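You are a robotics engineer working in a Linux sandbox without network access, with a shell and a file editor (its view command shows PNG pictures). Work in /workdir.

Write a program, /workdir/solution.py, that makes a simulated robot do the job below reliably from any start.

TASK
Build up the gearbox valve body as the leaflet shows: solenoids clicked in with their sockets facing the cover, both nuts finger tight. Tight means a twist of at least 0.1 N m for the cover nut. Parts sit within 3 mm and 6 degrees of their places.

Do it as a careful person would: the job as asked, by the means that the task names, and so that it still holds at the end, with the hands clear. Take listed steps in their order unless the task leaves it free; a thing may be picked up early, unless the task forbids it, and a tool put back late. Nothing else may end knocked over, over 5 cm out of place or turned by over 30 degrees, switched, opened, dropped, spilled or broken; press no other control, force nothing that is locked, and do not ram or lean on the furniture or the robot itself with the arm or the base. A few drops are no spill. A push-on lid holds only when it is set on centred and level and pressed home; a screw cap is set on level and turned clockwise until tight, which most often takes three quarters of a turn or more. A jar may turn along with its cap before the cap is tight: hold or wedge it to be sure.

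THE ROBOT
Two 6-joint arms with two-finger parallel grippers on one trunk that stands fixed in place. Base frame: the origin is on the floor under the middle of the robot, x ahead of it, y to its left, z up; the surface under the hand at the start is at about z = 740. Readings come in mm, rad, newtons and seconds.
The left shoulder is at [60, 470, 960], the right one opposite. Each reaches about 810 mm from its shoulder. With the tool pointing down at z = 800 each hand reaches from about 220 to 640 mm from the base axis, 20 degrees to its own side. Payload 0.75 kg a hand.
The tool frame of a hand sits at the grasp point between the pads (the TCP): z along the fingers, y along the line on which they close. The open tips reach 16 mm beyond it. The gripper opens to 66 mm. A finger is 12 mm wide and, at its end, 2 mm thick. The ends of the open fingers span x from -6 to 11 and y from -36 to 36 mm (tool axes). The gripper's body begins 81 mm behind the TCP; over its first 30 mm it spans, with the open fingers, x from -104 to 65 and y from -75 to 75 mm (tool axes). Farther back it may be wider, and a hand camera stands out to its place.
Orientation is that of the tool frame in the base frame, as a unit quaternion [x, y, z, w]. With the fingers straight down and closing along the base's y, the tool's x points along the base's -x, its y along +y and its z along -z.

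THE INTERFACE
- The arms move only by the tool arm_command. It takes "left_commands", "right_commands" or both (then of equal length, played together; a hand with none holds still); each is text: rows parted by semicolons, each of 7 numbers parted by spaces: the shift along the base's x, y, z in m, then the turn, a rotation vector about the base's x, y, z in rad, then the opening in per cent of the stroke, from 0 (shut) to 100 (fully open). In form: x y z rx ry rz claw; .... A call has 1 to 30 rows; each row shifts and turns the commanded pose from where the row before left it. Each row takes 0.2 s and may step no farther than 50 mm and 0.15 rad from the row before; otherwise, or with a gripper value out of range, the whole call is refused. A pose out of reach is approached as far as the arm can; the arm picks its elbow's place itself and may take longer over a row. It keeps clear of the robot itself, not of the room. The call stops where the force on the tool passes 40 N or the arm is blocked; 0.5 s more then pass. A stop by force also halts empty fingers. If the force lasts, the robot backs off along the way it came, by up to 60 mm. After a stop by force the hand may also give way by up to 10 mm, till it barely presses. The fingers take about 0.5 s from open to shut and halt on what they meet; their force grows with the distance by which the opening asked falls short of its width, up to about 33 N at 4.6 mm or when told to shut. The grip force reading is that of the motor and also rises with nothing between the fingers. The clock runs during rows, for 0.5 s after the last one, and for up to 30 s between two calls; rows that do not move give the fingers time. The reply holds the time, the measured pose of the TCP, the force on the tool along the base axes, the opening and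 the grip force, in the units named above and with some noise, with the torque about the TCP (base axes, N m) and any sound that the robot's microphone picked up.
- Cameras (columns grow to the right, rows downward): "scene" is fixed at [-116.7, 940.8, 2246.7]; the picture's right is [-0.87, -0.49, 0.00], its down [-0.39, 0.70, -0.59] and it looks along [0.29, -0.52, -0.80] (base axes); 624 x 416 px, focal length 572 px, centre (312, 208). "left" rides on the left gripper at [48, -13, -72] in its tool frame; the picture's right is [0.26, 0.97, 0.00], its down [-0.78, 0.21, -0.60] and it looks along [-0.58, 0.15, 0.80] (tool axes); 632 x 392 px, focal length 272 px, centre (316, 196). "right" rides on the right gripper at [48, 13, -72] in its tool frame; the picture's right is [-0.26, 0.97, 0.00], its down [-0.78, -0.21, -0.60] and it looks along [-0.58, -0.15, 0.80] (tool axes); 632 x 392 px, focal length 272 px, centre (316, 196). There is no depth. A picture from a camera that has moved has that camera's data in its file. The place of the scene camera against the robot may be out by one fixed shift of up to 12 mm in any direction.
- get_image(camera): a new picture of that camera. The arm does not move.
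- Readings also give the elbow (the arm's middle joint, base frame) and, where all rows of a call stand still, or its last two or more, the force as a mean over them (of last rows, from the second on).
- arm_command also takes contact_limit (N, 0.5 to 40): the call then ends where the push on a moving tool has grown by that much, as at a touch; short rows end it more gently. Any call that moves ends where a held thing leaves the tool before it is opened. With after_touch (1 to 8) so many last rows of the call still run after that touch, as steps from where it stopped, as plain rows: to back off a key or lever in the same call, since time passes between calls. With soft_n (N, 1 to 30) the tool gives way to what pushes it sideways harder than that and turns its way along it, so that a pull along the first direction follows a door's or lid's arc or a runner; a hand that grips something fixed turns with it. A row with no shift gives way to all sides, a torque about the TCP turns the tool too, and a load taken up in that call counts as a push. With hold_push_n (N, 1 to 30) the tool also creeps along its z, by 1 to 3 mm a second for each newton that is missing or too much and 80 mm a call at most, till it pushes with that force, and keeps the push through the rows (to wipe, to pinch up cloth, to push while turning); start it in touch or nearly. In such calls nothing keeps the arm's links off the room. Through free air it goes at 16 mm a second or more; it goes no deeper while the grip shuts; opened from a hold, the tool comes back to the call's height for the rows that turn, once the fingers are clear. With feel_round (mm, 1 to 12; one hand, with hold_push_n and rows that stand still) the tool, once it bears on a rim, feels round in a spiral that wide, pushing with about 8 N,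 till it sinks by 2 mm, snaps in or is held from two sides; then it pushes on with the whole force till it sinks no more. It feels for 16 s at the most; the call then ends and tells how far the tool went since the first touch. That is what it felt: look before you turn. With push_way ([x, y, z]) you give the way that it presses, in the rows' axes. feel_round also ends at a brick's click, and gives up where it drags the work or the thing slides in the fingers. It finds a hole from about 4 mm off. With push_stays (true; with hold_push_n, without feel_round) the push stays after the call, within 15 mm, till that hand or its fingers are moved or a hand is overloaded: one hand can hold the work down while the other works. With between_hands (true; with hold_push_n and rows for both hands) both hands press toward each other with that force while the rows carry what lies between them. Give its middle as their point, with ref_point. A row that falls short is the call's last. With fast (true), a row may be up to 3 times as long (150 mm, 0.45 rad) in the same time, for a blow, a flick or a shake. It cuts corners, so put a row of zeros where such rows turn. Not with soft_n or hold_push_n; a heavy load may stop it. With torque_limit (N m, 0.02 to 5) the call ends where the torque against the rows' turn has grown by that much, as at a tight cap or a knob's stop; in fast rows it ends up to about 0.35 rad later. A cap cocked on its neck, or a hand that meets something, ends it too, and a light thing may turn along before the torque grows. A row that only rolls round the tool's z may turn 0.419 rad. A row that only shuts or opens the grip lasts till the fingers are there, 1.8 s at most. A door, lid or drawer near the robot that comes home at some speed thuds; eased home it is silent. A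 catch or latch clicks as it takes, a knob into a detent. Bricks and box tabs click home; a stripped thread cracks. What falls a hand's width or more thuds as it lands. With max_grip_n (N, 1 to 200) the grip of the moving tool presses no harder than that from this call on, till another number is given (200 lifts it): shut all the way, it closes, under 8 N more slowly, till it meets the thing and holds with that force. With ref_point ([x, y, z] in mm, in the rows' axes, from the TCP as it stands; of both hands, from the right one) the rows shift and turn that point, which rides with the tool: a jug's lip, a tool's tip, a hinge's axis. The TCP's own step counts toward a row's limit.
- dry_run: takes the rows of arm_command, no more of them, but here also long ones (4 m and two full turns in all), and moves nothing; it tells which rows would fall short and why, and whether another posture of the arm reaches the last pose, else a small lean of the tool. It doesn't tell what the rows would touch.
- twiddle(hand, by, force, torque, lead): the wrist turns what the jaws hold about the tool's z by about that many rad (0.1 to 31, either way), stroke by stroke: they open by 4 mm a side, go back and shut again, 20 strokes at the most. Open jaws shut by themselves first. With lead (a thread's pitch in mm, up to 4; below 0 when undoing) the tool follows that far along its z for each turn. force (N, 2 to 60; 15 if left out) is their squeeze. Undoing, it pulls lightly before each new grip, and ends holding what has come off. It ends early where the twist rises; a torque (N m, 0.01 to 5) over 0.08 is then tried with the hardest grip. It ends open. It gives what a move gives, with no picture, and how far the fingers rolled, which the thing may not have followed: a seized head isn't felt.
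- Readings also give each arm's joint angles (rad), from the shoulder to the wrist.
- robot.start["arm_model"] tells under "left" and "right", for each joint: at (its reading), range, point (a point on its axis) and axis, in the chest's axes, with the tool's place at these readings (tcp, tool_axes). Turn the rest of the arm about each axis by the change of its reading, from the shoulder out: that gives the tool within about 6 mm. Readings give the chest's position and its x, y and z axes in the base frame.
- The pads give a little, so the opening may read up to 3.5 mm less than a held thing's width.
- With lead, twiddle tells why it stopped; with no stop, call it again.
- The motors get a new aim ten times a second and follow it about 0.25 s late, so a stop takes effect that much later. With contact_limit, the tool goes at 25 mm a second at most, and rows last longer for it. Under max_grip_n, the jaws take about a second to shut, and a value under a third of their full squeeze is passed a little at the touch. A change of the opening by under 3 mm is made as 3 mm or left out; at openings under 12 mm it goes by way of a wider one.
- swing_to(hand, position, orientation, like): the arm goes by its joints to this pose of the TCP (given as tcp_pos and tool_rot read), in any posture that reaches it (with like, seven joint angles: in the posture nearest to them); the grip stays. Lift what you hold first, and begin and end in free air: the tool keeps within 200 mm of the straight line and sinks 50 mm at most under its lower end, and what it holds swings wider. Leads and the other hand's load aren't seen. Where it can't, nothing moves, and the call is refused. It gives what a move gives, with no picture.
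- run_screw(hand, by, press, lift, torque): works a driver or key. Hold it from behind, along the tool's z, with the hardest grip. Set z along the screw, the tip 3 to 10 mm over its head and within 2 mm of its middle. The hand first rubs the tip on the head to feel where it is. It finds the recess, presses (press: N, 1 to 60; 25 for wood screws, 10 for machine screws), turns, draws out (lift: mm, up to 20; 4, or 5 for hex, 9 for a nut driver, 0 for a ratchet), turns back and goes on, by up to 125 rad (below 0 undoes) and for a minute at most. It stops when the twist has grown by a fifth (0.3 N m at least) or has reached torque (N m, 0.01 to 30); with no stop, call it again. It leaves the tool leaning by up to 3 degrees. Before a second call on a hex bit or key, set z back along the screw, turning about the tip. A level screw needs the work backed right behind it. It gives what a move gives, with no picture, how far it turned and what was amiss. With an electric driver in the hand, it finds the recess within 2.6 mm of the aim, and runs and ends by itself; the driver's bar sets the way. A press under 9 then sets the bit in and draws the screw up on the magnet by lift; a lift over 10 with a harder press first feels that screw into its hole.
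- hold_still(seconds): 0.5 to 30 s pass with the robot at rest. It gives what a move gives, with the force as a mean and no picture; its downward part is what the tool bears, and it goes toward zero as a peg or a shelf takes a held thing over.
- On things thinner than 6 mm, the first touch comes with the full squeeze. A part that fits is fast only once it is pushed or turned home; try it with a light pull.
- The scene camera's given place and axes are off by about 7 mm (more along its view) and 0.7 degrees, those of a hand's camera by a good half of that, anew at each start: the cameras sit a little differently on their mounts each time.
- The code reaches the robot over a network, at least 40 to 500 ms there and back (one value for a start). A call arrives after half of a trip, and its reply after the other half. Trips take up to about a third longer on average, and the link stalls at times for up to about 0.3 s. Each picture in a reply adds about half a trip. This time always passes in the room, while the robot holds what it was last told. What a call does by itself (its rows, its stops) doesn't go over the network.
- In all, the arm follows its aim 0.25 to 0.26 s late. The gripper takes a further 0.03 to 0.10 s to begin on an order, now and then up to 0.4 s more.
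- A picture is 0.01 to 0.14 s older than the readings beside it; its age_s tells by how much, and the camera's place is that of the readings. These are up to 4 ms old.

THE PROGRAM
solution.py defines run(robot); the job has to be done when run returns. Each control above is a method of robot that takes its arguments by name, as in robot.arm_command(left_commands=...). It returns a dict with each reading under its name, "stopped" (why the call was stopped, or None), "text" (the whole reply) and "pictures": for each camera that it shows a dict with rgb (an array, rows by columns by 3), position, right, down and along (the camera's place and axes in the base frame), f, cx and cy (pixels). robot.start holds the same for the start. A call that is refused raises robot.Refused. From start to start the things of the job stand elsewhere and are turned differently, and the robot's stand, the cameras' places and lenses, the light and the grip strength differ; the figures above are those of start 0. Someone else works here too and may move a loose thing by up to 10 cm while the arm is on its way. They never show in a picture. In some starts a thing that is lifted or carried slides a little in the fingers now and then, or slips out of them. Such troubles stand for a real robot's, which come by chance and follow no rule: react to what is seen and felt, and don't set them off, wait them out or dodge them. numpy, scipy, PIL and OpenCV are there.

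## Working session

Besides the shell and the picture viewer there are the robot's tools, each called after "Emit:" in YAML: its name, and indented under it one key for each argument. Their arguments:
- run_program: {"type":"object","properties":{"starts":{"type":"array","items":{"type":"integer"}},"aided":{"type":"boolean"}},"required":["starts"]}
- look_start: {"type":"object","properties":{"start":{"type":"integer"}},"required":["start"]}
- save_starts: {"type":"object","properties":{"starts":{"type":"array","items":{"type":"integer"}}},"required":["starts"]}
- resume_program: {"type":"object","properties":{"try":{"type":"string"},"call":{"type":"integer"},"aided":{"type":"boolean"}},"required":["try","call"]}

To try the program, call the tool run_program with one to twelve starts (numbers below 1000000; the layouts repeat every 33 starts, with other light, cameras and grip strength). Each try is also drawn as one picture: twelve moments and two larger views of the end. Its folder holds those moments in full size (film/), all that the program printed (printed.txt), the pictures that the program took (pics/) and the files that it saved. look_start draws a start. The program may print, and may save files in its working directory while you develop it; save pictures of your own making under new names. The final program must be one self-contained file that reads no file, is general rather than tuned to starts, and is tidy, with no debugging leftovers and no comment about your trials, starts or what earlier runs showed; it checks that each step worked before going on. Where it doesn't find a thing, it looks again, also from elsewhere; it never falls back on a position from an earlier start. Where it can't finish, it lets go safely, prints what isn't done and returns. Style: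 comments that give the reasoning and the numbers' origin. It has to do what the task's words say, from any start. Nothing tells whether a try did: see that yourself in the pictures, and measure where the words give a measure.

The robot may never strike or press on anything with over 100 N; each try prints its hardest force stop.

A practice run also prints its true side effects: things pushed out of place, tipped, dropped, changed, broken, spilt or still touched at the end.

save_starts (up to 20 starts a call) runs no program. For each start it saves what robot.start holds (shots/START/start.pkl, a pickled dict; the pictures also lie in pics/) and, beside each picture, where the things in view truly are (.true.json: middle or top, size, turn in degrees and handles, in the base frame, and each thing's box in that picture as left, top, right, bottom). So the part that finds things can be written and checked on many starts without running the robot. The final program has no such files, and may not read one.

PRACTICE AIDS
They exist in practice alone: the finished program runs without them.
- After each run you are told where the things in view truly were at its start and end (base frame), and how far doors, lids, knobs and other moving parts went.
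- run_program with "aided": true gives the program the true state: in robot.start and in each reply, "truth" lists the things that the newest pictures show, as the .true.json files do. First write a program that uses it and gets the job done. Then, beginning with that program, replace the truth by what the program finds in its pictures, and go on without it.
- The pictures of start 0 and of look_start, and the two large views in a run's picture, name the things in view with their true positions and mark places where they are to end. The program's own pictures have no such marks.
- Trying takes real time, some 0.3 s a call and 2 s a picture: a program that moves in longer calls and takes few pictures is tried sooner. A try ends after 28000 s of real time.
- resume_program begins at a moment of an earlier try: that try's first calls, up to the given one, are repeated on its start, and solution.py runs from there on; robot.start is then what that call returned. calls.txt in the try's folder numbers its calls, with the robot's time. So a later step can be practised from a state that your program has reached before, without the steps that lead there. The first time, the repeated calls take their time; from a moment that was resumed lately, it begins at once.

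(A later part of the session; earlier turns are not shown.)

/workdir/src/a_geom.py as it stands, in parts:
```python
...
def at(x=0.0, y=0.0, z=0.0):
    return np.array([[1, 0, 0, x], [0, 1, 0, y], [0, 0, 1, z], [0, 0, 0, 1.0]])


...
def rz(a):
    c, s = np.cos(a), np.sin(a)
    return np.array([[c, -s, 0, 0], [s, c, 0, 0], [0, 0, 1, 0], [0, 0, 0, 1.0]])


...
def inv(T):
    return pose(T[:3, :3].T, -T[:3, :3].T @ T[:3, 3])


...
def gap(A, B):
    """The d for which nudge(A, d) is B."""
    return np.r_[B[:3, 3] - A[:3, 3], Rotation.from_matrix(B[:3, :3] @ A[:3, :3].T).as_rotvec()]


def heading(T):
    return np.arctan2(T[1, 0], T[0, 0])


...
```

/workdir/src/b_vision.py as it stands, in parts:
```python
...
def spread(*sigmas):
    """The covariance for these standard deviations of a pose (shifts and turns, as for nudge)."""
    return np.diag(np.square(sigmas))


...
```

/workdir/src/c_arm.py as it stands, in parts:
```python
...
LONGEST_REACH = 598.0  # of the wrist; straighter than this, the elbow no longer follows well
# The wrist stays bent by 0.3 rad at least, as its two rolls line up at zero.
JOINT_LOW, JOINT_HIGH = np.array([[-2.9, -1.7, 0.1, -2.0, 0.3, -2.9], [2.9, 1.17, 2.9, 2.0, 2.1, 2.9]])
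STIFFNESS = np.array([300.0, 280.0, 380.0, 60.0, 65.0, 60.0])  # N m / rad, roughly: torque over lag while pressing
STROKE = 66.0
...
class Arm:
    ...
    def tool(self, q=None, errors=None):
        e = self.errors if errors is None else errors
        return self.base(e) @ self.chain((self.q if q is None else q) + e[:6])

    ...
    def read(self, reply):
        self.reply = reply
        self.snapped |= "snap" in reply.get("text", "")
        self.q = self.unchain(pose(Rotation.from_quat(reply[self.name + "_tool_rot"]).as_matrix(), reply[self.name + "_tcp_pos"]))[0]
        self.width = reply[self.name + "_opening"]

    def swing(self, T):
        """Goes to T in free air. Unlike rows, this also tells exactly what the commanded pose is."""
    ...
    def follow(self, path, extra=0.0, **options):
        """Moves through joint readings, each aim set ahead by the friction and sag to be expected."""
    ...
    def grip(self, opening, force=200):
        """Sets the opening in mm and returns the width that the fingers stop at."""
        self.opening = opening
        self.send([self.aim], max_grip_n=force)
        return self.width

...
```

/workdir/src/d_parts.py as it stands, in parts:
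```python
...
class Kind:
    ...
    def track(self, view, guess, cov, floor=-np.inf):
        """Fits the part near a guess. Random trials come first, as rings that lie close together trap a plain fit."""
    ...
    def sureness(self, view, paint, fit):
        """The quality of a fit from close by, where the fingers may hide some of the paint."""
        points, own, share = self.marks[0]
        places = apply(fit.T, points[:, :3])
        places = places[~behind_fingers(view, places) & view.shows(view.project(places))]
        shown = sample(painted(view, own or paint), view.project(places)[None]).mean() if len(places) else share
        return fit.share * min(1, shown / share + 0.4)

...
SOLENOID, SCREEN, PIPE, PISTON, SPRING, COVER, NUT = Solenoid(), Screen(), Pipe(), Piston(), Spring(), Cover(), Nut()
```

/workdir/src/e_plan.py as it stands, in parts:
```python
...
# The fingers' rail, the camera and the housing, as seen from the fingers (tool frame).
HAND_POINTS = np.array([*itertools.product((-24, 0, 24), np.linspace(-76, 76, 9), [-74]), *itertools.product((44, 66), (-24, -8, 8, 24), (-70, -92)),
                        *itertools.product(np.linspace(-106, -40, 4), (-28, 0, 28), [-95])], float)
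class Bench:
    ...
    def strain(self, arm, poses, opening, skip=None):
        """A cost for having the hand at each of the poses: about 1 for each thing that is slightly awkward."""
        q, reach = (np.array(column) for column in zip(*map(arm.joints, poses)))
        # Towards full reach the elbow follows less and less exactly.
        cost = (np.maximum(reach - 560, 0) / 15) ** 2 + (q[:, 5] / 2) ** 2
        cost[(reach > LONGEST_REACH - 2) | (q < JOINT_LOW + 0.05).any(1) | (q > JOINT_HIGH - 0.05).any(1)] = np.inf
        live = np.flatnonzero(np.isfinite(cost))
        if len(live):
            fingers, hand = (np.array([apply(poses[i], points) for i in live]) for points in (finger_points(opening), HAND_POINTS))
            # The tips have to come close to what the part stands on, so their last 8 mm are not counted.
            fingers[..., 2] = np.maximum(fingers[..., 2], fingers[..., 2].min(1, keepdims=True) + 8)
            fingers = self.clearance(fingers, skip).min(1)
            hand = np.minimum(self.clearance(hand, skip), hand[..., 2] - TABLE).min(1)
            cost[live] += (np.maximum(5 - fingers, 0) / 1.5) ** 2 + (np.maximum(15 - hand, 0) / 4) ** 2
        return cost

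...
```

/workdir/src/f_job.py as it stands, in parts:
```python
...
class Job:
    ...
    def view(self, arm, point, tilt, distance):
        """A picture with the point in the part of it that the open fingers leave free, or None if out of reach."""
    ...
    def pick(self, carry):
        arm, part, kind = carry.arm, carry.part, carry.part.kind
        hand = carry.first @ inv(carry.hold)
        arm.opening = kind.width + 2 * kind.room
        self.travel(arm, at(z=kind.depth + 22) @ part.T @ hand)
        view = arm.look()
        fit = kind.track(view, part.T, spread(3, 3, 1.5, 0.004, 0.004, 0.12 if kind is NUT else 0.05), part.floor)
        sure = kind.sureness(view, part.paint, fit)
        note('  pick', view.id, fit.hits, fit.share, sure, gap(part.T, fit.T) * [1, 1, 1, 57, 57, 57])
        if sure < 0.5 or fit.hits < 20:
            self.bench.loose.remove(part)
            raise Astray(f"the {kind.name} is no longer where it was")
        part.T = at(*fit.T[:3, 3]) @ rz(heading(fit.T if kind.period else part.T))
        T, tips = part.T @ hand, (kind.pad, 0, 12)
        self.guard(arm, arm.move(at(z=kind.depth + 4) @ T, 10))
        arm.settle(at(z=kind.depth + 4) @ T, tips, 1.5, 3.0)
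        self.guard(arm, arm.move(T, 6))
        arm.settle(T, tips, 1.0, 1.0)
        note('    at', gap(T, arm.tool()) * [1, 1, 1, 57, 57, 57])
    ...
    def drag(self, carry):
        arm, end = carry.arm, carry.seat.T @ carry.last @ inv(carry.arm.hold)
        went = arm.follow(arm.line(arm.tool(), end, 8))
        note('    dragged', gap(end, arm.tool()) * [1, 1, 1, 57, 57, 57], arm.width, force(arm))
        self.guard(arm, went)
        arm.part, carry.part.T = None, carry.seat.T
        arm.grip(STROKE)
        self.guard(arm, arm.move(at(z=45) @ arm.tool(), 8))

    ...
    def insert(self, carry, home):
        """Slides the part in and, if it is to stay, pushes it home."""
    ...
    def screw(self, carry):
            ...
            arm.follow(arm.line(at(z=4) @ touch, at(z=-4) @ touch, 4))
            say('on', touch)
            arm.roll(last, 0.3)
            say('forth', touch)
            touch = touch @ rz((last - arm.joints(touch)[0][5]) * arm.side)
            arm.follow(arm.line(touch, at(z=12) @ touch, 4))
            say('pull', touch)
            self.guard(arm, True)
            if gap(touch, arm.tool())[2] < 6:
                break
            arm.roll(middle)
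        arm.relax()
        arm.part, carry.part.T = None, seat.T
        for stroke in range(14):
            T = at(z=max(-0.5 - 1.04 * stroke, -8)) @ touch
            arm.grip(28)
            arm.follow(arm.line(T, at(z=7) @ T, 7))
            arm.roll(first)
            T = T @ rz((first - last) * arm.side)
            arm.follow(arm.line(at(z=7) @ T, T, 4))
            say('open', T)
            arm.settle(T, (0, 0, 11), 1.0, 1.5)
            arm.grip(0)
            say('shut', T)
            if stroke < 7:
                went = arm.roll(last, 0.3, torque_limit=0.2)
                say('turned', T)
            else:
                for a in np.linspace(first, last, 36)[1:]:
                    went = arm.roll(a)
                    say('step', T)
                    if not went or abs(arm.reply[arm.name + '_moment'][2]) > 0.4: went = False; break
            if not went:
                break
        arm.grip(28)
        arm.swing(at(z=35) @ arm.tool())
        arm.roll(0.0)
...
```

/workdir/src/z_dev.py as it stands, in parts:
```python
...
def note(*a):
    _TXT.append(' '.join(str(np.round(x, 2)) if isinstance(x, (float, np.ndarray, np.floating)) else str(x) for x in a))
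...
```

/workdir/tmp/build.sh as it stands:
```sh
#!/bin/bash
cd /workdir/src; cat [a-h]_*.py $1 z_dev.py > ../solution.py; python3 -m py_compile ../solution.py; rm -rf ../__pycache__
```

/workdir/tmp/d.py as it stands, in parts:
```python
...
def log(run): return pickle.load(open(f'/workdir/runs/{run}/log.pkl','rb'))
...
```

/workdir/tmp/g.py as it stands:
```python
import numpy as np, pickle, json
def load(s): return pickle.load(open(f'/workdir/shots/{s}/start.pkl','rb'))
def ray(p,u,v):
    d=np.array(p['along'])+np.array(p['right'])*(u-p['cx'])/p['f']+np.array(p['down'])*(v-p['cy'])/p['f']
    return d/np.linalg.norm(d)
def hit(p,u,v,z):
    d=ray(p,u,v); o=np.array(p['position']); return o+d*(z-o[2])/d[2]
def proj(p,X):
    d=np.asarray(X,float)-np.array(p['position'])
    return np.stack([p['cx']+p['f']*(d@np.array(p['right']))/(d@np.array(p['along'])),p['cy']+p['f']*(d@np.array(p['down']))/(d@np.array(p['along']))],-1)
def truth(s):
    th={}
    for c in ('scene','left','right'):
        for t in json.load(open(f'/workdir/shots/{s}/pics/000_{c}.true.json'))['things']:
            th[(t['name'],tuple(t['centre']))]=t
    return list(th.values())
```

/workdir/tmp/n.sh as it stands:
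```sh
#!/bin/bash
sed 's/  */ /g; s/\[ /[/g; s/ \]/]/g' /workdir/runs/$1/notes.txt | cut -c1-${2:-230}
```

```bash
cd /workdir; tmp/n.sh 022_start30 130 | grep -v '^ body\|^survey' | head -120; tmp/n.sh 022_start7 230 | grep  '^survey\|^nut\|^cover\|dragged\|ASTR'
```

```text
left 8 [-0. -0.17 -3.05 53.41 5.75 44.58 0.24 -1.81 0.97 4.95 5.93 7.58 6.29 58.45 1.41 14.11]
right 8 [0. 6.39 1.13 -14.59 6.26 19.68 -0.39 -1.06 -1.65 -1.9 -2.86 -9.11 -1.73 53.28 3.7 7.42]
cover grey left stop [93.38 287.49] [90. 15. 24. -30.] 15.85 0.0 0.0 call 60
 pick 62 132 0.85 0.85 [0.59 2.33 0. -0.01 0.02 -0.11]
 at [-0.15 0.79 -0.94 -0.07 0.18 0.03]
 width 49.4 [0.05 0.62 0.64 -0.1 0.02 0.13]
 dragged [4.95 -3.65 8.84 -0.81 -0.71 0.38] 45.1 [6.9 -3.1 1.5]
cover grey left [-34.2 35.1] [90. 15. 0. 0.] 1.8 0.0 180.0 call 72
 pick 74 19 0.14 0.14 [1.93 -5.06 2.04 -0.06 0.02 -1.66]
ASTRAY the cover is no longer where it was
cover grey left [-34.2 35.1] [90. 15. 0. 0.] 2.23 180.0 180.0 call 87
 pick 89 122 0.9 0.9 [1.15 1.28 0.16 0.16 -0. -0.08]
 at [0.08 -0.23 -0.13 0.01 0.17 -0.29]
 width 43.7 [0.08 -0.23 -0.23 0.01 0.15 -0.45]
 hold 98 102 0.7 [0.13 -0.02 0.14 -0.03 -0.03 -0.46] 102 0.7 [0.14 -0.02 0.14 -0.03 -0.03 -0.46]
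 over 0 [0.74 -0.82 0.03 0.05 -0.05 -0.17] 575.03
 inside [0.17 0.58 -6.51 -0.01 -0.27 0.14] [0.1 -0.8 -2.1]
 hold 107 105 0.72 [0.02 0. 0.01 -0.04 0.05 0.02] 105 0.72 [0.02 0. 0. -0.04 0.06 0.02]
 foot [0.31 0.61 -6.53] -6.51
 slide 29.97 17.97 0.0 [0.01 0.51 21.] [0.5 -0.2 -1.5]
 slide 21.0 9.0 0.0 [0.48 0.52 10.89] [-0.6 0.7 -2.9]
 slide 10.89 0.0 0.0 [0.7 0.75 2.98] [2.3 -0.6 -1.2]
 slide 2.98 0.0 0.0 [0.85 0.13 2.79] [-0.8 3. -0.4]
 slide 2.79 0.0 5.0 [0.51 0.95 -0.43] [5.8 -6.4 7.2]
 down [0.51 0.95 -0.43 -0.02 -0.12 0.22] [5.8 -6.4 7.2]
 press 5.0 [0.51 0.95 -0.43 -0.02 -0.12 0.22] [6.6 -5.2 7.2] 43.7
 press 10.0 [0.54 0.95 -0.41 -0.18 -0.12 0.23] [6.9 -5.7 9.4] 43.7
 press 15.0 [0.54 1.05 -0.41 -0.18 -0.12 0.23] [5.6 -4.3 11.1] 43.7
 misfit 119 86 0.66 0.66 [0.1 0.36 -0.63 0.23 -0.05 0.06] 0.38
nut brass right stop [-165. 0.] [0. 0. 0. 0.] 0.0 0.0 60.0 call 119
 pick 122 49 0.98 0.98 [-0.5 -0.81 0.17 -0. 0.04 0.61]
 at [-0.09 -0.01 0.04 0.16 -0.05 0.02]
 width 11.9 [-0.19 -0.01 -0.15 0.16 -0.05 0.24]
 hold 129 38 0.79 [-0.08 0.03 0.02 0.01 -0.08 -0.01] 43 0.9 [-0.77 -0.14 1.19 0.01 -2.9 0.02]
 set down [0.68 0.71 0.67 0.17 -0.27 0.01]
nut brass left [-34.2 113.1] [0. 0. 0. 0.] 0.03 -120.0 -60.0 call 133
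 pick 136 50 0.98 0.98 [1.48 3.89 -0.07 0.02 0.03 0.3]
 at [0.86 -0.22 0.66 -0.21 -0.23 0.22]
 width 11.9 [1.27 -1.32 1.67 -0.37 -0.27 0.21]
 hold 151 35 0.78 [-0.04 -0.04 0.15 0.01 -0.09 -0.02] 35 0.76 [-0.23 0.01 0.51 0.01 -0.54 -0.09]
 over 0 [-0.43 -0.48 -0.09 -0.25 -0.05 0.2] 556.57
 on [0.77 0.35 -0.63] -0.33 [0. 0.6 12.9] [0.11, 0.28, 0.08] 11.9
 forth [0.26 0.63 -1.12] -2.61 [-4.1 3.8 7.3] [0.03, 0.06, 0.0] 11.9
 pull [-1.1 0.79 2.29] -2.62 [1.2 -1.7 -22.8] [-0.15, -0.16, 0.0] 11.9
 open [-1.04 -1.1 -0.15] 2.62 [-0.4 0. 1.7] [0.12, 0.05, -0.02] 28.1
 shut [0.46 0.51 -1.59] 2.62 [-1.6 0.5 1.2] [-0.03, 0.02, 0.05] 11.9
 turned [0.67 0.72 -2.42] -2.62 [-3.3 2. 0.3] [-0.08, -0.12, 0.02] 11.9
 open [-1.14 0.99 -2.85] 2.61 [-2.6 2.2 1.1] [0.11, 0.02, 0.02] 28.1
 shut [0.14 1.03 1.9] 2.62 [4.6 -4. 0.2] [-0.04, 0.02, 0.01] 11.9
 turned [-0.33 0.95 0.8] -2.62 [5.6 -5.8 -0.7] [-0.11, -0.03, 0.0] 11.9
 open [-0.95 0.62 -0.04] 2.62 [1. -0.4 2.1] [0.03, 0.17, 0.04] 28.1
 shut [0.39 1.42 -3.84] 2.62 [2.9 -3.1 5.2] [0.13, 0.12, -0.01] 11.9
 turned [-0.49 0.91 -5.] -2.62 [-1.7 1.7 -0.8] [-0.05, -0.05, 0.0] 11.9
 open [-0.74 0.32 -0.7] 2.61 [0.8 -0.7 1.8] [0.14, 0.04, -0.04] 28.1
 shut [0.38 0.73 -0.9] 2.61 [-3.2 3.6 2.3] [-0.06, -0.12, -0.04] 11.9
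 turned [0.42 0.71 -2.24] -2.62 [-3.5 2.5 0.4] [-0.01, -0.01, 0.0] 11.9
 open [0.47 0.93 -0.98] 2.61 [0.2 -0.3 2.] [0.12, 0.07, -0.02] 28.1
 shut [0.28 -0.05 1.63] 2.62 [2.9 -3.1 0.3] [-0.09, -0.08, 0.0] 11.9
 turned [0.65 0.62 1.11] -2.62 [3.1 -2.3 -7.2] [0.09, 0.05, 0.01] 11.9
 open [0.17 0.13 0.98] 2.62 [1.6 -1.4 0.8] [0.13, 0.06, 0.02] 28.1
 shut [0.6 0.32 0.62] 2.62 [-0.6 0.2 7.3] [0.09, -0.08, 0.03] 11.9
 turned [0.84 0.91 -0.56] -2.62 [-1. 2.5 -0.4] [-0.05, -0.07, 0.02] 11.9
 open [-0.68 0.34 0.82] 2.62 [0.3 -0.7 1.5] [0.07, 0.02, -0.03] 28.1
 shut [0.11 0.93 0.13] 2.62 [-1.6 2.2 2.1] [-0.01, -0.14, -0.02] 11.9
 #207 t=421.8 arm_command stopped in row 17 (left hand): the torque grew by the amount asked; the commanded pose is now the measur
 turned [2.96 3.99 -0.83] -1.61 [-0.3 1.9 -2.7] [-0.06, -0.05, -0.1] 12.2
 misfit 211 51 1.0 1.0 [0.1 0.07 -0.07 -0.05 0.08 -7.35] 1.0
nut brass right [-34.2 -42.9] [0. 0. 0. 0.] 0.61 0.0 60.0 call 211
 pick 215 49 0.98 0.98 [0.09 -0.37 0.09 0.01 0.03 0.57]
 at [0.86 0.66 1.17 -0.1 -0.24 0.18]
 width 11.9 [1.56 0.37 1.17 -0.09 -0.36 0.06]
 hold 224 43 0.9 [-0.11 0.06 -0.09 0.01 -0.15 -0.02] 41 0.85 [-0.11 0.05 -0.05 0.01 -1.19 -0.1]
 over 0 [0.21 0.27 0.32 -0.13 0.06 0.13] 574.07
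 on [-0. 0.1 -0.8] -0.26 [2.5 1.4 11.6] [-0.22, 0.16, 0.04] 11.9
 forth [-0.1 -1.21 -1.58] 2.61 [-1. -1.6 10.6] [-0.07, -0.02, 0.05] 11.9
 pull [-0.76 -1.7 3.54] 2.62 [-0.7 -0.4 -22.5] [0.18, -0.18, -0.01] 12.2
 open [-2.4 -2.34 -3.76] -2.62 [-3.3 -3.6 0.6] [-0.01, 0.07, -0.02] 28.1
 shut [-0.29 -0.51 0.02] -2.62 [-0.2 0.6 1.2] [0.02, 0.03, -0.03] 11.9
 turned [-0.19 -0.61 -1.07] 2.61 [1.9 3.2 3.4] [-0.18, 0.16, 0.02] 11.9
 open [0.3 -0.3 2.04] -2.62 [0.2 0.4 1.4] [-0.04, 0.05, 0.01] 28.1
 shut [-0.69 -0.72 -0.22] -2.61 [1.1 0.4 2.8] [-0.09, 0.04, 0.0] 11.9
 turned [-0.4 -1.32 -1.54] 2.61 [0.7 1.3 4.7] [0.07, -0.2, -0.02] 11.9
 open [-1.21 -0.73 -2.09] -2.62 [-1.6 -1.9 1.1] [-0.03, 0.09, 0.03] 28.1
 shut [1.59 -0.2 -0.11] -2.62 [1.8 3.2 0.] [-0.1, 0.05, -0.01] 11.9
 turned [-0.2 0.69 -0.5] 2.61 [-0.3 -0.4 -10.2] [0.04, -0.15, 0.0] 11.9
 open [-1.12 -1.73 -2.25] -2.61 [-5.1 -5.7 0.6] [0.04, -0.02, -0.01] 28.1
 shut [-0.9 -0.72 -1.14] -2.62 [-0.3 -1.3 0.4] [0.11, -0.02, 0.02] 12.2
 turned [-0.2 -1.12 -2.04] 2.62 [-2.4 -2.4 -0.2] [0.11, -0.2, 0.05] 11.9
 open [-0.72 -0.12 -0.03] -2.62 [2. 0.7 2.1] [-0.03, 0.1, 0.01] 28.1
 shut [-0.82 -0.62 -0.62] -2.62 [-3. -2.9 1.5] [0.13, -0.07, 0.02] 11.9
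 turned [-0.62 -1.13 -1.71] 2.61 [-0.5 -1.9 0.9] [-0.12, 0.16, 0.01] 11.9
 open [-0.82 -0.83 -1.37] -2.61 [-1.3 -2.6 1.3] [0.01, 0.14, -0.01] 28.1
 shut [1.68 0.29 -0.09] -2.62 [-6.8 -8. 0.6] [0.09, -0.09, 0.07] 11.9
 turned [0.16 1.28 -1.2] 2.61 [-3.8 -3.9 0.1] [-0.18, 0.08, 0.02] 11.9
 open [-0.74 0.38 1.13] -2.62 [0.5 -0.5 1.7] [-0.15, 0.06, 0.01] 28.1
 shut [-1.34 -0.95 -3.82] -2.62 [1.6 0.4 5.6] [-0.11, 0.09, 0.0] 12.2
 #298 t=595.5 arm_command stopped in row 15 (right hand): the torque grew by the amount asked; the commanded pose is now the measu
 turned [1.34 -0.93 -4.25] 0.96 [0.1 -0.8 -1.2] [0.0, 0.04, -0.05] 12.4
 misfit 302 42 1.0 1.0 [0.04 -0.01 -1.05 0.05 0.03 -8.23] 1.1
cpu 21.52
survey left 300 [('sol', 'ora', 1.42, True), ('sol', 'blu', 1.52, True), ('sol', 'blu', 1.34, True), ('sol', 'gre', 1.05, True), ('sol', 'yel', 0.91, True), ('sol', 'yel', 0.92, True), ('cov', 'gre', 0.61, True)] {}
survey right -235 [('scr', 'bla', 0.9, True), ('scr', 'bla', 1.14, True), ('pip', 'bra', 0.98, True), ('pip', 'bra', 0.29, False), ('spr', 'red', 1.36, True), ('spr', 'whi', 1.37, True), ('spr', 'pur', 0.44, True), ('pis', 'gre', 
cover grey left stop [100.21 281.83] [90. 25. 12. -60.] 5.05 180.0 180.0 call 60
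 dragged [-0.38 -4.38 1.09 -0.07 -0.09 0.13] 44.8 [6.3 -1.5 -3.2]
cover grey left [-34.2 35.1] [90. 15. 0. 0.] 1.11 180.0 180.0 call 68
ASTRAY the cover is no longer where it was
survey left 300 [('sol', 'ora', 1.32, True), ('sol', 'blu', 1.59, True), ('sol', 'blu', 1.41, True), ('sol', 'gre', 1.02, True), ('sol', 'yel', 0.95, True), ('sol', 'yel', 0.91, True), ('cov', 'gre', 1.36, True)] {}
cover grey left [-34.2 35.1] [90. 15. 0. 0.] 1.41 180.0 180.0 call 82
nut brass right stop [-165. 80.] [0. 30. 0. 0.] 2.84 0.0 60.0 call 112
nut brass left [-34.2 113.1] [0. 0. 0. 0.] 0.01 -120.0 -60.0 call 127
```

```bash
cd /workdir; tmp/n.sh 022_start20 150 | grep -v '^ body\|^survey\|^ hold\|^ open\|^ shut\|^ slide\|^ press' | head -90; tmp/n.sh 022_start2 230 | grep  '^nut\|^cover\|dragged\|ASTR\|#\|pick'; tmp/n.sh 022_start7 900 | grep  '^survey right'; python - <<'E'
import sys; sys.path.insert(0,'/workdir/tmp')
from g import *
print([ (t['name'],t['centre']) for t in truth(7) if 'nut' in t['name'] or 'piston' in t['name']])
print([t for t in truth(2) if 'holder' in t['name'] or 'leaf' in t['name']])
E
```

```text
left 8 [-0. -1.44 1.34 32.52 15.73 -37.14 3.53 -3.05 -5.64 8.4 -2.27 -0.2 6.63 55.03 0.94 9.12]
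right 8 [0. 6.08 1.37 -58.59 -14.94 6.66 1.58 -1.22 1.25 5.87 3.17 0.58 -12.4 60.88 3.1 19.95]
cover grey left stop [114.44 334.82] [90. 0. -12. 0.] 1.55 180.0 180.0 call 60
 pick 62 131 0.92 0.92 [0.31 -0.97 0.29 -0.07 0.05 0.05]
 at [0.37 -0.01 0.83 -0.09 -0.2 0.06]
 width 46.7 [-0.92 -0.4 -2.67 -0.02 -0.06 -0.09]
 dragged [1.04 -9.4 5.87 -0.43 -0.71 -0.35] 44.8 [8.4 -3.6 0.8]
cover grey left [-34.2 35.1] [90. 15. 0. 0.] 1.47 180.0 180.0 call 68
 pick 70 117 0.89 0.89 [-1.12 -7.14 0.65 -0.1 0.1 -0.39]
 at [-0.48 0.66 0.77 -0.17 -0.35 0.02]
 width 43.7 [-0.48 1.07 -0.73 -0.06 -0.28 -0.11]
 over 0 [-0.06 0.77 -1.33 0.17 -0.03 -0.23] 572.98
 inside [0.21 1.12 -9.17 -0.13 -0.34 0.04] [1.8 -2.1 -0.9]
 foot [0.34 1.03 -9.11] -9.17
 down [0.41 1.28 2.39 0.03 -0.3 0.06] [1.4 1.2 -1.5]
 misfit 92 101 0.77 0.77 [0.5 -0.29 0.03 0.38 0.03 0.24] 0.37
nut brass right stop [-165. 40.] [0. 25. 0. 0.] 1.58 0.0 60.0 call 92
 pick 95 42 1.0 1.0 [-0.15 -0.57 -0.66 -0.01 0.01 -2.41]
 at [-1.22 0.13 -0.76 0.03 -0.07 0.01]
 width 12.0 [-0.71 0.33 -0.46 0.02 -0.07 0.01]
 set down [2.83 2.13 0.1 0.39 -0.31 -0.1]
nut brass left [-34.2 113.1] [0. 0. 0. 0.] 0.02 -120.0 -60.0 call 113
 pick 116 51 1.0 1.0 [3.36 4.48 0.62 0.01 0.02 -0.1]
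 at [-0.26 -0.31 -0.02 -0.22 0.09 0.22]
 width 12.0 [0.56 -1.6 0.07 -0.43 -0.06 0.22]
 over 0 [0.03 -0.64 0.51 -0.3 -0.2 0.07] 552.79
 on [1.88 -0.61 1.68] -0.25 [0.9 0.2 8.3] [0.1, 0.2, 0.0] 12.0
 forth [0.61 -3.57 1.36] -2.61 [1.2 -0.8 12.3] [0.14, 0.05, 0.06] 12.2
 pull [0.92 0.64 12.51] -2.62 [1.1 -0.7 -3.3] [-0.04, -0.11, 0.01] 12.2
 over 0 [0.1 -0.23 0.44 -0.07 0.29 0.25] 553.64
 on [1.83 -1.12 1.64] -0.24 [2.6 -1.6 11.9] [0.07, 0.18, 0.02] 12.0
 forth [-1.73 -5.89 1.56] -2.61 [0.6 -2.2 9.9] [-0.1, -0.02, 0.02] 12.0
 pull [-0.03 1.02 12.17] -2.62 [0.3 0.3 -2.4] [-0.06, -0.08, -0.02] 12.0
 over 1.2 [-0.32 -0.29 1.02 -0.16 -0.2 -0.03] 553.26
 on [2.03 -0.72 2.01] -0.25 [1.3 -1.6 11.6] [0.11, 0.21, -0.02] 12.0
 forth [2.36 -2.2 0.99] -2.61 [4.7 -5.2 2.1] [0.05, 0.06, 0.05] 12.0
 pull [-0.9 -1.54 6.33] -2.62 [3.8 -4.1 -14.3] [-0.21, -0.16, 0.03] 12.0
 over 1.2 [-0.18 -0.52 1.49 -0.15 0.17 -0.13] 556.38
 #154 t=248.8 arm_command stopped in row 3 (left hand): the held thing left the tool; the commanded pose is now the measured one ['stopped in row 3 (l
 on [3.4 2.78 1.8] -0.24 [-1.3 -0.1 4.] [0.01, 0.04, -0.03] 0.0
 forth [3.26 2.61 5.06] -2.62 [-4.9 3.9 0.7] [-0.02, 0.01, 0.0] 0.0
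 pull [3.56 -3.16 26.91] -2.63 [-0.2 -1.3 -2.6] [-0.06, -0.12, 0.0] 0.0
ASTRAY the nut slipped out of the fingers
nut brass right stop [-165. 40.] [0. 5. 0. 0.] 0.12 0.0 60.0 call 232
 pick 234 51 1.0 1.0 [-0.39 -0.25 0.13 -0. 0.01 -0.67]
 at [0.66 -0.52 0.38 0.01 0.12 -0.23]
 width 12.0 [-1.24 -0.53 0.29 -0.01 0.24 -0.23]
 set down [0.21 -0.09 0.89 0.13 -0.17 0.14]
nut brass left [-34.2 113.1] [0. 0. 0. 0.] 0.02 -120.0 -60.0 call 252
 pick 255 50 0.98 0.98 [0.37 1.88 0.42 0.01 0.01 0.48]
 at [0.46 -0.81 1.17 -0.28 -0.12 0.19]
 width 12.0 [-0.17 0.68 0.69 0.18 0.02 0.19]
 over 0 [1.61 -0.82 4.45 -0.38 -0.3 0.3] 554.57
 on [1.91 -0.76 8.23] -0.24 [-3. 3.8 34.1] [0.28, 0.3, 0.04] 12.0
 forth [0.02 -2.35 7.85] -2.61 [-4.3 4.8 32.8] [0.22, 0.18, 0.05] 12.0
 pull [-2.44 0.11 10.18] -2.62 [-5.3 5.1 -0.3] [-0.05, -0.09, 0.0] 12.0
 over 0 [0.19 -2.15 4.68 -0.48 -0.48 -0.25] 554.42
 on [0.33 -2.07 8.58] -0.25 [-3.4 1.5 36.] [0.26, 0.38, -0.03] 12.0
 forth [0.35 -3.35 8.55] -2.61 [-4.6 1.8 36.1] [0.26, 0.29, 0.05] 12.0
 pull [-0.52 1.3 8.99] -2.61 [-3. 2.9 2.8] [-0.11, -0.08, 0.0] 12.0
 over 1.2 [2.54 0.69 4.86 -0.59 -0.79 0.02] 555.28
 on [3.07 0.99 8.45] -0.25 [-0.6 5.7 36.6] [0.27, 0.46, -0.01] 12.0
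 forth [1.54 -5.23 8.21] -2.61 [-0.4 3.1 33.] [0.13, -0.01, 0.08] 12.2
 pull [-3.93 -2.9 8.71] -2.62 [0.6 0.8 3.5] [-0.07, -0.01, 0.02] 12.0
 over 1.2 [-3.04 -5.24 4.67 -0.66 -0.45 -0.57] 556.16
 on [-2.79 -4.99 8.45] -0.24 [-5.3 -2.9 36.2] [0.27, 0.39, 0.07] 12.0
 forth [1.39 -1.32 8.14] -2.6 [-8.1 1.5 30.1] [-0.19, 0.15, 0.05] 12.0
 pull [10.24 16.33 8.96] -2.62 [-5.2 3.4 0.6] [-0.07, -0.03, 0.0] 12.0
 over 1.2 [11.42 9.79 0.09 -0.61 -0.25 1.68] 558.52
 on [13.47 11.71 -1.23] -0.24 [7.8 5.7 9.7] [-0.03, 0.14, 0.03] 12.0
 forth [15.03 7.84 -7.72] -2.59 [14.2 -3.1 2.] [0.08, 0.01, 0.18] 12.0
 pull [10.83 10.65 4.06] -2.61 [11.1 1.3 -4.] [-0.05, -0.22, 0.06] 12.0
 turned [-1.63 0.59 -1.98] -2.61 [-7.6 5.7 -0.3] [-0.05, -0.07, 0.04] 12.2
 turned [0.9 0.1 -1.85] -2.61 [-2.8 2.4 0.] [0.06, 0.02, 0.05] 12.2
 turned [1.11 -0.18 -0.54] -2.61 [-0.8 1.3 -0.1] [0.14, 0.03, 0.02] 12.0
 turned [0.41 0.12 -0.6] -2.61 [1.4 -1.9 -0.3] [0.01, 0.01, 0.0] 12.0
 turned [0.91 0. -0.73] -2.62 [-2.6 3.1 0.3] [-0.01, -0.12, -0.01] 12.0
 #409 t=603.3 arm_command stopped in row 17 (left hand): the torque grew by the amount asked; the commanded pose is now the measured one ['stopped in 
 turned [3.09 3.8 -1.22] -1.59 [-0.4 3. -2.9] [-0.12, -0.09, -0.08] 12.2
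 misfit 413 41 0.98 0.98 [-0.26 -0.06 -0.45 -0.05 -0.05 -8.79] 1.17
ASTRAY no brass nut was found
nut brass left stop [-165. 40.] [0. 0. 0. 0.] 0.18 -120.0 -60.0 call 475
 pick 478 48 0.94 0.94 [1. 0.27 0.5 -0.02 -0.01 0.98]
 at [0.3 -0.12 0.68 -0.17 -0.27 0.02]
 width 12.0 [0.3 -0.22 0.68 -0.17 -0.27 0.02]
 set down [1.4 -1.64 -0.52 -0.25 -0.27 -0.06]
nut brass right [-34.2 -42.9] [0. 0. 0. 0.] 0.76 120.0 60.0 call 489
 pick 492 50 0.98 0.98 [0.87 -3.43 1.12 -0.02 0.01 -0.49]
 at [0.55 -0.38 -0.37 0.06 0.07 -0.]
 width 12.0 [0.64 0.34 -0.46 0.13 -0.03 -0.1]
cover grey left stop [132.03 372.64] [90. 0. -24. 0.] 13.4 180.0 180.0 call 60
 pick 62 133 0.94 0.94 [0.61 -0.78 0.5 -0.06 -0.01 0.02]
 dragged [5.94 -14.41 10. -0.5 -1.48 -0.6] 45.6 [5. -3.1 2.8]
cover grey left [-34.2 35.1] [90. 0. 0. 0.] 0.72 180.0 180.0 call 71
 pick 73 59 0.42 0.42 [8.03 -0.59 1.26 -0.02 0. -0.36]
ASTRAY the cover is no longer where it was
cover grey left [-34.2 35.1] [90. 5. 0. 0.] 0.94 180.0 180.0 call 85
 pick 87 128 0.94 0.94 [0.79 -0.92 0.59 -0.08 0.03 0.15]
nut brass right stop [-165. -80.] [0. 0. 0. 0.] 0.0 0.0 60.0 call 121
 pick 124 49 0.98 0.98 [-0.23 -0.52 0.5 -0.01 0.02 -0.75]
nut brass left [-34.2 113.1] [0. 0. 0. 0.] 0.04 -120.0 -60.0 call 136
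 pick 139 50 0.98 0.98 [0.32 -0.59 0.06 0.02 0.01 -0.47]
 #194 t=394.6 arm_command stopped in row 17 (left hand): the torque grew by the amount asked; the commanded pose is now the measured one ['stopped in row 17 (left hand): the torque grew by the amount asked; the commanded pose is n
nut brass right stop [-165. -80.] [0. 0. 0. 0.] 0.01 0.0 60.0 call 198
 pick 202 48 0.94 0.94 [0.16 -0.42 -0.16 -0.02 -0.01 0.29]
nut brass left [-34.2 -42.9] [0. 0. 0. 0.] 1.45 -120.0 -60.0 call 215
 pick 218 42 1.0 1.0 [0.78 2.94 -0.28 0. 0. -0.36]
 #291 t=574.8 arm_command stopped in row 16 (left hand): the torque grew by the amount asked; the commanded pose is now the measured one ['stopped in row 16 (left hand): the torque grew by the amount asked; the commanded pose is n
survey right -235 [('scr', 'bla', 0.9, True), ('scr', 'bla', 1.14, True), ('pip', 'bra', 0.98, True), ('pip', 'bra', 0.29, False), ('spr', 'red', 1.36, True), ('spr', 'whi', 1.37, True), ('spr', 'pur', 0.44, True), ('pis', 'gre', 1.68, True), ('pis', 'gre', 1.01, True), ('pis', 'gre', 1.58, True), ('nut', 'bra', 1.82, True), ('nut', 'bra', 0.98, True)] {}
[('accumulator piston', [514.0, -257.0, 752.0]), ('accumulator piston', [572.0, -229.0, 752.0]), ('accumulator piston', [701.0, -271.0, 752.0])]
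[]
```

```bash
cd /workdir/tmp; python - <<'E'
from d import *
for r,pat in (('022_start7','nut'),('022_start2','holder'),('022_start2','leaflet'),('022_start2','accumulator cover')):
  L=log(r); seen=set()
  for e in L:
    if e[0]=='call' and e[4].get('truth') and e[1]<(130 if pat=='nut' else 90):
        for t in e[4]['truth']:
            if pat in t['name']:
                s=str({k:v for k,v in t.items() if 'box' not in k})
                if s not in seen: print(r,e[1],s); seen.add(s)
E
cat ../shots/2/pics/000_scene.true.json | head -c 700
```

```text
022_start7 35 {'name': 'cover nut', 'centre': [764.0, -296.0, 746.0], 'size': [17.0, 17.0, 13.0], 'yaw': -102.0, 'tilt': 0, 'foot_top_z': [740.0, 753.0]}
022_start7 45 {'name': 'cover nut', 'centre': [676.0, -216.0, 746.0], 'size': [17.0, 17.0, 13.0], 'yaw': -74.0, 'tilt': 0, 'foot_top_z': [740.0, 753.0]}
022_start2 1 {'name': 'accumulator cover', 'centre': [696.0, 295.0, 755.0], 'size': [180.0, 44.0, 30.0], 'yaw': -101.0, 'tilt': 0, 'foot_top_z': [740.0, 770.0]}
022_start2 67 {'name': 'accumulator cover', 'centre': [695.0, 295.0, 755.0], 'size': [180.0, 44.0, 30.0], 'yaw': -101.0, 'tilt': 0, 'foot_top_z': [740.0, 770.0]}
022_start2 68 {'name': 'accumulator cover', 'centre': [631.0, 436.0, 760.0], 'size': [180.0, 44.0, 30.0], 'yaw': -102.0, 'tilt': 14, 'foot_top_z': [740.0, 780.0]}
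022_start2 69 {'name': 'accumulator cover', 'centre': [630.0, 438.0, 760.0], 'size': [180.0, 44.0, 30.0], 'yaw': -102.0, 'tilt': 14, 'foot_top_z': [740.0, 780.0]}
022_start2 70 {'name': 'accumulator cover', 'centre': [628.0, 439.0, 755.0], 'size': [180.0, 44.0, 30.0], 'yaw': -102.0, 'tilt': 0, 'foot_top_z': [740.0, 770.0]}
{"time_s": 0.0, "things": [{"name": "accumulator piston", "centre": [496.0, -208.0, 752.0], "size": [30.0, 30.0, 24.0], "yaw": -97.0, "tilt": 0, "foot_top_z": [740.0, 764.0], "box": [356, 309, 372, 327]}, {"name": "coil spring", "centre": [407.0, -168.0, 762.0], "size": [18.0, 18.0, 32.0], "yaw": -68.0, "tilt": 0, "foot_top_z": [746.0, 778.0], "box": [313, 298, 322, 310]}, {"name": "accumulator piston", "centre": [539.0, -104.0, 752.0], "size": [30.0, 30.0, 24.0], "yaw": -70.0, "tilt": 0, "foot_top_z": [740.0, 764.0], "box": [364, 261, 379, 278]}, {"name": "coil spring", "centre": [426.0, -214.0, 762.0], "size": [18.0, 18.0, 32.0], "yaw": -68.0, "tilt": 0, "foot_top_z": [746.0, 778.0], "box"
```

```bash
cd /workdir/tmp; python - <<'E'
from d import *
from g import *
st=load(7)
for j in st['arm_model']['right']['joints'] if 'joints' in st['arm_model']['right'] else st['arm_model']['right'].items(): print(j)
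out={}
for s in list(range(36))+[66,67]:
    for t in truth(s):
        if t['name'] in('cover nut','accumulator piston'):
            out[(s%33,t['name'],tuple(t['centre'][:2]))]=np.hypot(t['centre'][0]-60,t['centre'][1]+470)
for k,v in sorted(out.items(),key=lambda kv:-kv[1])[:22]: print(k,round(v))
import collections
print(collections.Counter(collections.Counter(k[0] for k in out if 'nut' in k[1]).values()))
E
```

```text
('at', [0.51243, 0.10263, 0.0, 1.52838, -0.00035, 1.52838, 0.50824])
('range', [[-3.05433, 3.05433], [-1.81514, 1.22173], [0.0, 0.0], [0.03491, 3.10669], [-3.05433, 3.05433], [-1.8326, 2.19911], [-3.05433, 3.05433]])
('point', [[60.0, -470.0, -48.1], [60.0, -470.0, 0.0], [60.0, -470.0, 0.0], [138.4, -425.9, 292.3], [312.4, -328.0, 280.3], [399.4, -279.1, 274.3], [397.8, -280.0, 169.6]])
('axis', [[0.0, 0.0, 1.0], [-0.4903, 0.8716, 0.0], [0.0, 0.0, 0.0], [-0.4903, 0.8716, 0.0], [0.87, 0.4894, -0.0601], [-0.4903, 0.8715, -0.0004], [-0.0153, -0.009, -0.9998]])
('slides', [False, False, False, False, False, False, False])
('tcp', [396.4, -280.9, 74.6])
('tool_axes', [[-0.9999, -0.0033, 0.0145], [-0.0035, 1.0, -0.009], [-0.0145, -0.009, -0.9999]])
(13, 'accumulator piston', (694.0, -146.0)) 712
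(25, 'accumulator piston', (692.0, -167.0)) 701
(31, 'accumulator piston', (653.0, -99.0)) 699
(3, 'accumulator piston', (646.0, -98.0)) 694
(32, 'accumulator piston', (644.0, -100.0)) 691
(30, 'accumulator piston', (685.0, -179.0)) 689
(29, 'accumulator piston', (632.0, -87.0)) 688
(21, 'accumulator piston', (628.0, -88.0)) 685
(0, 'cover nut', (679.0, -194.0)) 678
(10, 'accumulator piston', (615.0, -86.0)) 675
(6, 'accumulator piston', (634.0, -118.0)) 673
(1, 'accumulator piston', (620.0, -99.0)) 672
(26, 'accumulator piston', (627.0, -110.0)) 672
(7, 'accumulator piston', (701.0, -271.0)) 671
(12, 'accumulator piston', (653.0, -161.0)) 669
(0, 'accumulator piston', (607.0, -87.0)) 668
(23, 'accumulator piston', (690.0, -263.0)) 663
(22, 'accumulator piston', (607.0, -102.0)) 659
(9, 'accumulator piston', (609.0, -117.0)) 653
(10, 'accumulator piston', (676.0, -293.0)) 641
(27, 'accumulator piston', (626.0, -183.0)) 635
(8, 'accumulator piston', (567.0, -92.0)) 632
Counter({1: 2})
```

```bash
cd /workdir/src; python - <<'E'
def sub(f,a,b,n=1):
    s=open(f).read(); assert s.count(a)>=1,(f,a); open(f,'w').write(s.replace(a,b,n))
sub('c_arm.py','[[-2.9, -1.7, 0.1, -2.0, 0.3, -2.9], [2.9, 1.17, 2.9, 2.0, 2.1, 2.9]]','[[-2.85, -1.65, 0.15, -1.95, 0.3, -2.85], [2.85, 1.215, 2.85, 1.95, 2.05, 2.85]]')
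sub('e_plan.py','''        # Towards full reach the elbow follows less and less exactly.
        cost = (np.maximum(reach - 560, 0) / 15) ** 2 + (q[:, 5] / 2) ** 2
        cost[(reach > LONGEST_REACH - 2) | (q < JOINT_LOW + 0.05).any(1) | (q > JOINT_HIGH - 0.05).any(1)] = np.inf
''','''        # Towards a straight elbow or wrist the arm follows less and less exactly, and the shoulder needs room to correct.
        cost = (np.maximum(np.c_[(reach - 560) / 15, (0.7 - q[:, 4]) / 0.2, (q[:, 1] - 1.14) / 0.03], 0) ** 2).sum(1) + (q[:, 5] / 2) ** 2
        cost[(reach > LONGEST_REACH - 2) | (q < JOINT_LOW).any(1) | (q > JOINT_HIGH).any(1)] = np.inf
''')
sub('e_plan.py','''np.linspace(-76, 76, 9), [-74]),''','''np.linspace(-76, 76, 9), (-74, -100)),''')
f='f_job.py'
sub(f,'''        fit = kind.track(view, part.T, spread(3, 3, 1.5, 0.004, 0.004, 0.12 if kind is NUT else 0.05), part.floor)
        sure = kind.sureness(view, part.paint, fit)
        note('  pick', view.id, fit.hits, fit.share, sure, gap(part.T, fit.T) * [1, 1, 1, 57, 57, 57])
        if sure < 0.5 or fit.hits < 20:
''','''        for doubt in (3, 6, 10):
            fit = kind.track(view, part.T, spread(doubt, doubt, 1.5, 0.004, 0.004, 0.2 if kind is NUT else 0.05), part.floor)
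            sure = kind.sureness(view, part.paint, fit) * (fit.hits >= 20)
            note('  pick', view.id, fit.hits, fit.share, sure, gap(part.T, fit.T) * [1, 1, 1, 57, 57, 57])
            if sure > 0.5:
                break
        else:
''')
sub(f,'''        arm.part, carry.part.T = None, carry.seat.T
        arm.grip(STROKE)
''','''        T = arm.tool() @ arm.hold @ inv(carry.last)
        arm.part, carry.part.T = None, at(*T[:2, 3], carry.seat.T[2, 3]) @ rz(heading(T))
        arm.grip(COVER.width + 2 * COVER.room)
''')
sub(f,"if gap(touch, arm.tool())[2] < 6:\n","if gap(touch, arm.tool())[2] < 9 and arm.reply[arm.name + '_wrist_force'][2] < -8:\n")
sub(f,"if stroke < 7:","if stroke < 6:")
sub(f,"np.linspace(first, last, 36)[1:]","np.linspace(first, last, 44)[1:]")
E
cat > xq.py <<'E'
def run(robot):
    job = Job(robot); arm = job.arms[1]
    for q2 in (1.0, 1.15, 1.19, 1.21, 1.22):
        q = np.array([0.0, q2, 0.5, 0, 0.3, 0])
        try:
            if q2 == 1.0: arm.swing(arm.tool(q))
            else: print(arm.follow([q] * 3))
        except robot.Refused as e: print(e)
        print(q2, arm.aim, arm.reply['right_joint angles'], arm.reply['right_tcp_pos'], arm.reply['text'].split('\n')[-1])
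E
/workdir/tmp/build.sh xq.py
```

```text
(no output)
```

Emit:
run_program:
  starts: [0]
  aided: true

```text
start 0: the program ran to its end; ended at 8 s after 5 calls; force stops 0; side effects: none; picture: runs/023_start0/film.png
truly, at the start (base frame, mm): accumulator piston middle [607.0, -87.0, 752.0], turned -97.0 degrees; coil spring middle [381.0, -180.0, 762.0], turned -59.0 degrees; accumulator piston middle [589.0, -137.0, 752.0], turned -99.0 degrees; coil spring middle [408.0, -223.0, 762.0], turned -59.0 degrees; accumulator piston middle [580.0, -229.0, 752.0], turned -61.0 degrees; coil spring middle [355.0, -137.0, 762.0], turned -59.0 degrees; oil screen middle [305.0, -151.0, 766.0], turned -59.0 degrees; oil screen middle [326.0, -185.0, 766.0], turned -59.0 degrees; feed pipe middle [361.0, -242.0, 772.0], turned -59.0 degrees; accumulator cover middle [609.0, 335.0, 755.0], turned -104.0 degrees; shift solenoid middle [415.0, 468.0, 781.0], turned -59.0 degrees; shift solenoid middle [442.0, 425.0, 781.0], turned -59.0 degrees; shift solenoid middle [468.0, 383.0, 781.0], turned -59.0 degrees; shift solenoid middle [361.0, 435.0, 781.0], turned -59.0 degrees; shift solenoid middle [387.0, 392.0, 781.0], turned -59.0 degrees; shift solenoid middle [413.0, 349.0, 781.0], turned -59.0 degrees
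truly, at the end (base frame, mm): accumulator piston middle [607.0, -87.0, 752.0], turned -97.0 degrees; coil spring middle [381.0, -180.0, 762.0], turned -59.0 degrees; coil spring middle [408.0, -223.0, 762.0], turned -59.0 degrees; accumulator piston middle [580.0, -229.0, 752.0], turned -61.0 degrees; coil spring middle [355.0, -137.0, 762.0], turned -59.0 degrees; oil screen middle [305.0, -151.0, 766.0], turned -59.0 degrees; oil screen middle [326.0, -185.0, 766.0], turned -59.0 degrees; feed pipe middle [361.0, -242.0, 772.0], turned -59.0 degrees; accumulator cover middle [609.0, 335.0, 755.0], turned -104.0 degrees; shift solenoid middle [415.0, 468.0, 781.0], turned -59.0 degrees; shift solenoid middle [442.0, 425.0, 781.0], turned -59.0 degrees; shift solenoid middle [468.0, 383.0, 781.0], turned -59.0 degrees; shift solenoid middle [361.0, 435.0, 781.0], turned -59.0 degrees; shift solenoid middle [387.0, 392.0, 781.0], turned -59.0 degrees; shift solenoid middle [413.0, 349.0, 781.0], turned -59.0 degrees; cover nut middle [530.0, -210.0, 746.0], turned -101.0 degrees
1.0 [-0.    0.98  0.5   0.    0.29 -0.  ] [-0.007, 0.993, 0.0, 0.513, 0.014, 0.298, -0.014] [837.7, -474.2, 1047.4] chest axes: [[1.0, -0.0001, 0.0], [0.0001, 1.0, 0.0], [0.0, 0.0, 1.0]]
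True
1.15 [ 0.    1.14  0.48 -0.    0.29  0.  ] [-0.002, 1.157, 0.0, 0.483, 0.005, 0.309, -0.009] [843.6, -471.5, 932.5] chest axes: [[1.0, 0.0, 0.0], [0.0, 1.0, 0.0], [0.0, 0.0, 1.0]]
True
1.19 [ 0.    1.18  0.5  -0.    0.29  0.  ] [0.0, 1.192, 0.0, 0.499, -0.01, 0.293, 0.007] [841.5, -471.2, 899.2] chest axes: [[1.0, 0.0, 0.0], [0.0, 1.0, 0.0], [0.0, 0.0, 1.0]]
True
1.21 [ 0.   1.2  0.5  0.   0.3 -0. ] [0.0, 1.218, 0.0, 0.496, -0.003, 0.311, 0.002] [838.7, -470.9, 878.1] chest axes: [[1.0, 0.0, 0.0], [0.0, 1.0, 0.0], [0.0, 0.0, 1.0]]
True
1.22 [ 0.    1.21  0.5   0.    0.29 -0.  ] [0.0, 1.222, 0.0, 0.497, -0.005, 0.302, 0.002] [838.8, -470.8, 874.4] chest axes: [[1.0, 0.0, 0.0], [0.0, 1.0, 0.0], [0.0, 0.0, 1.0]]
```

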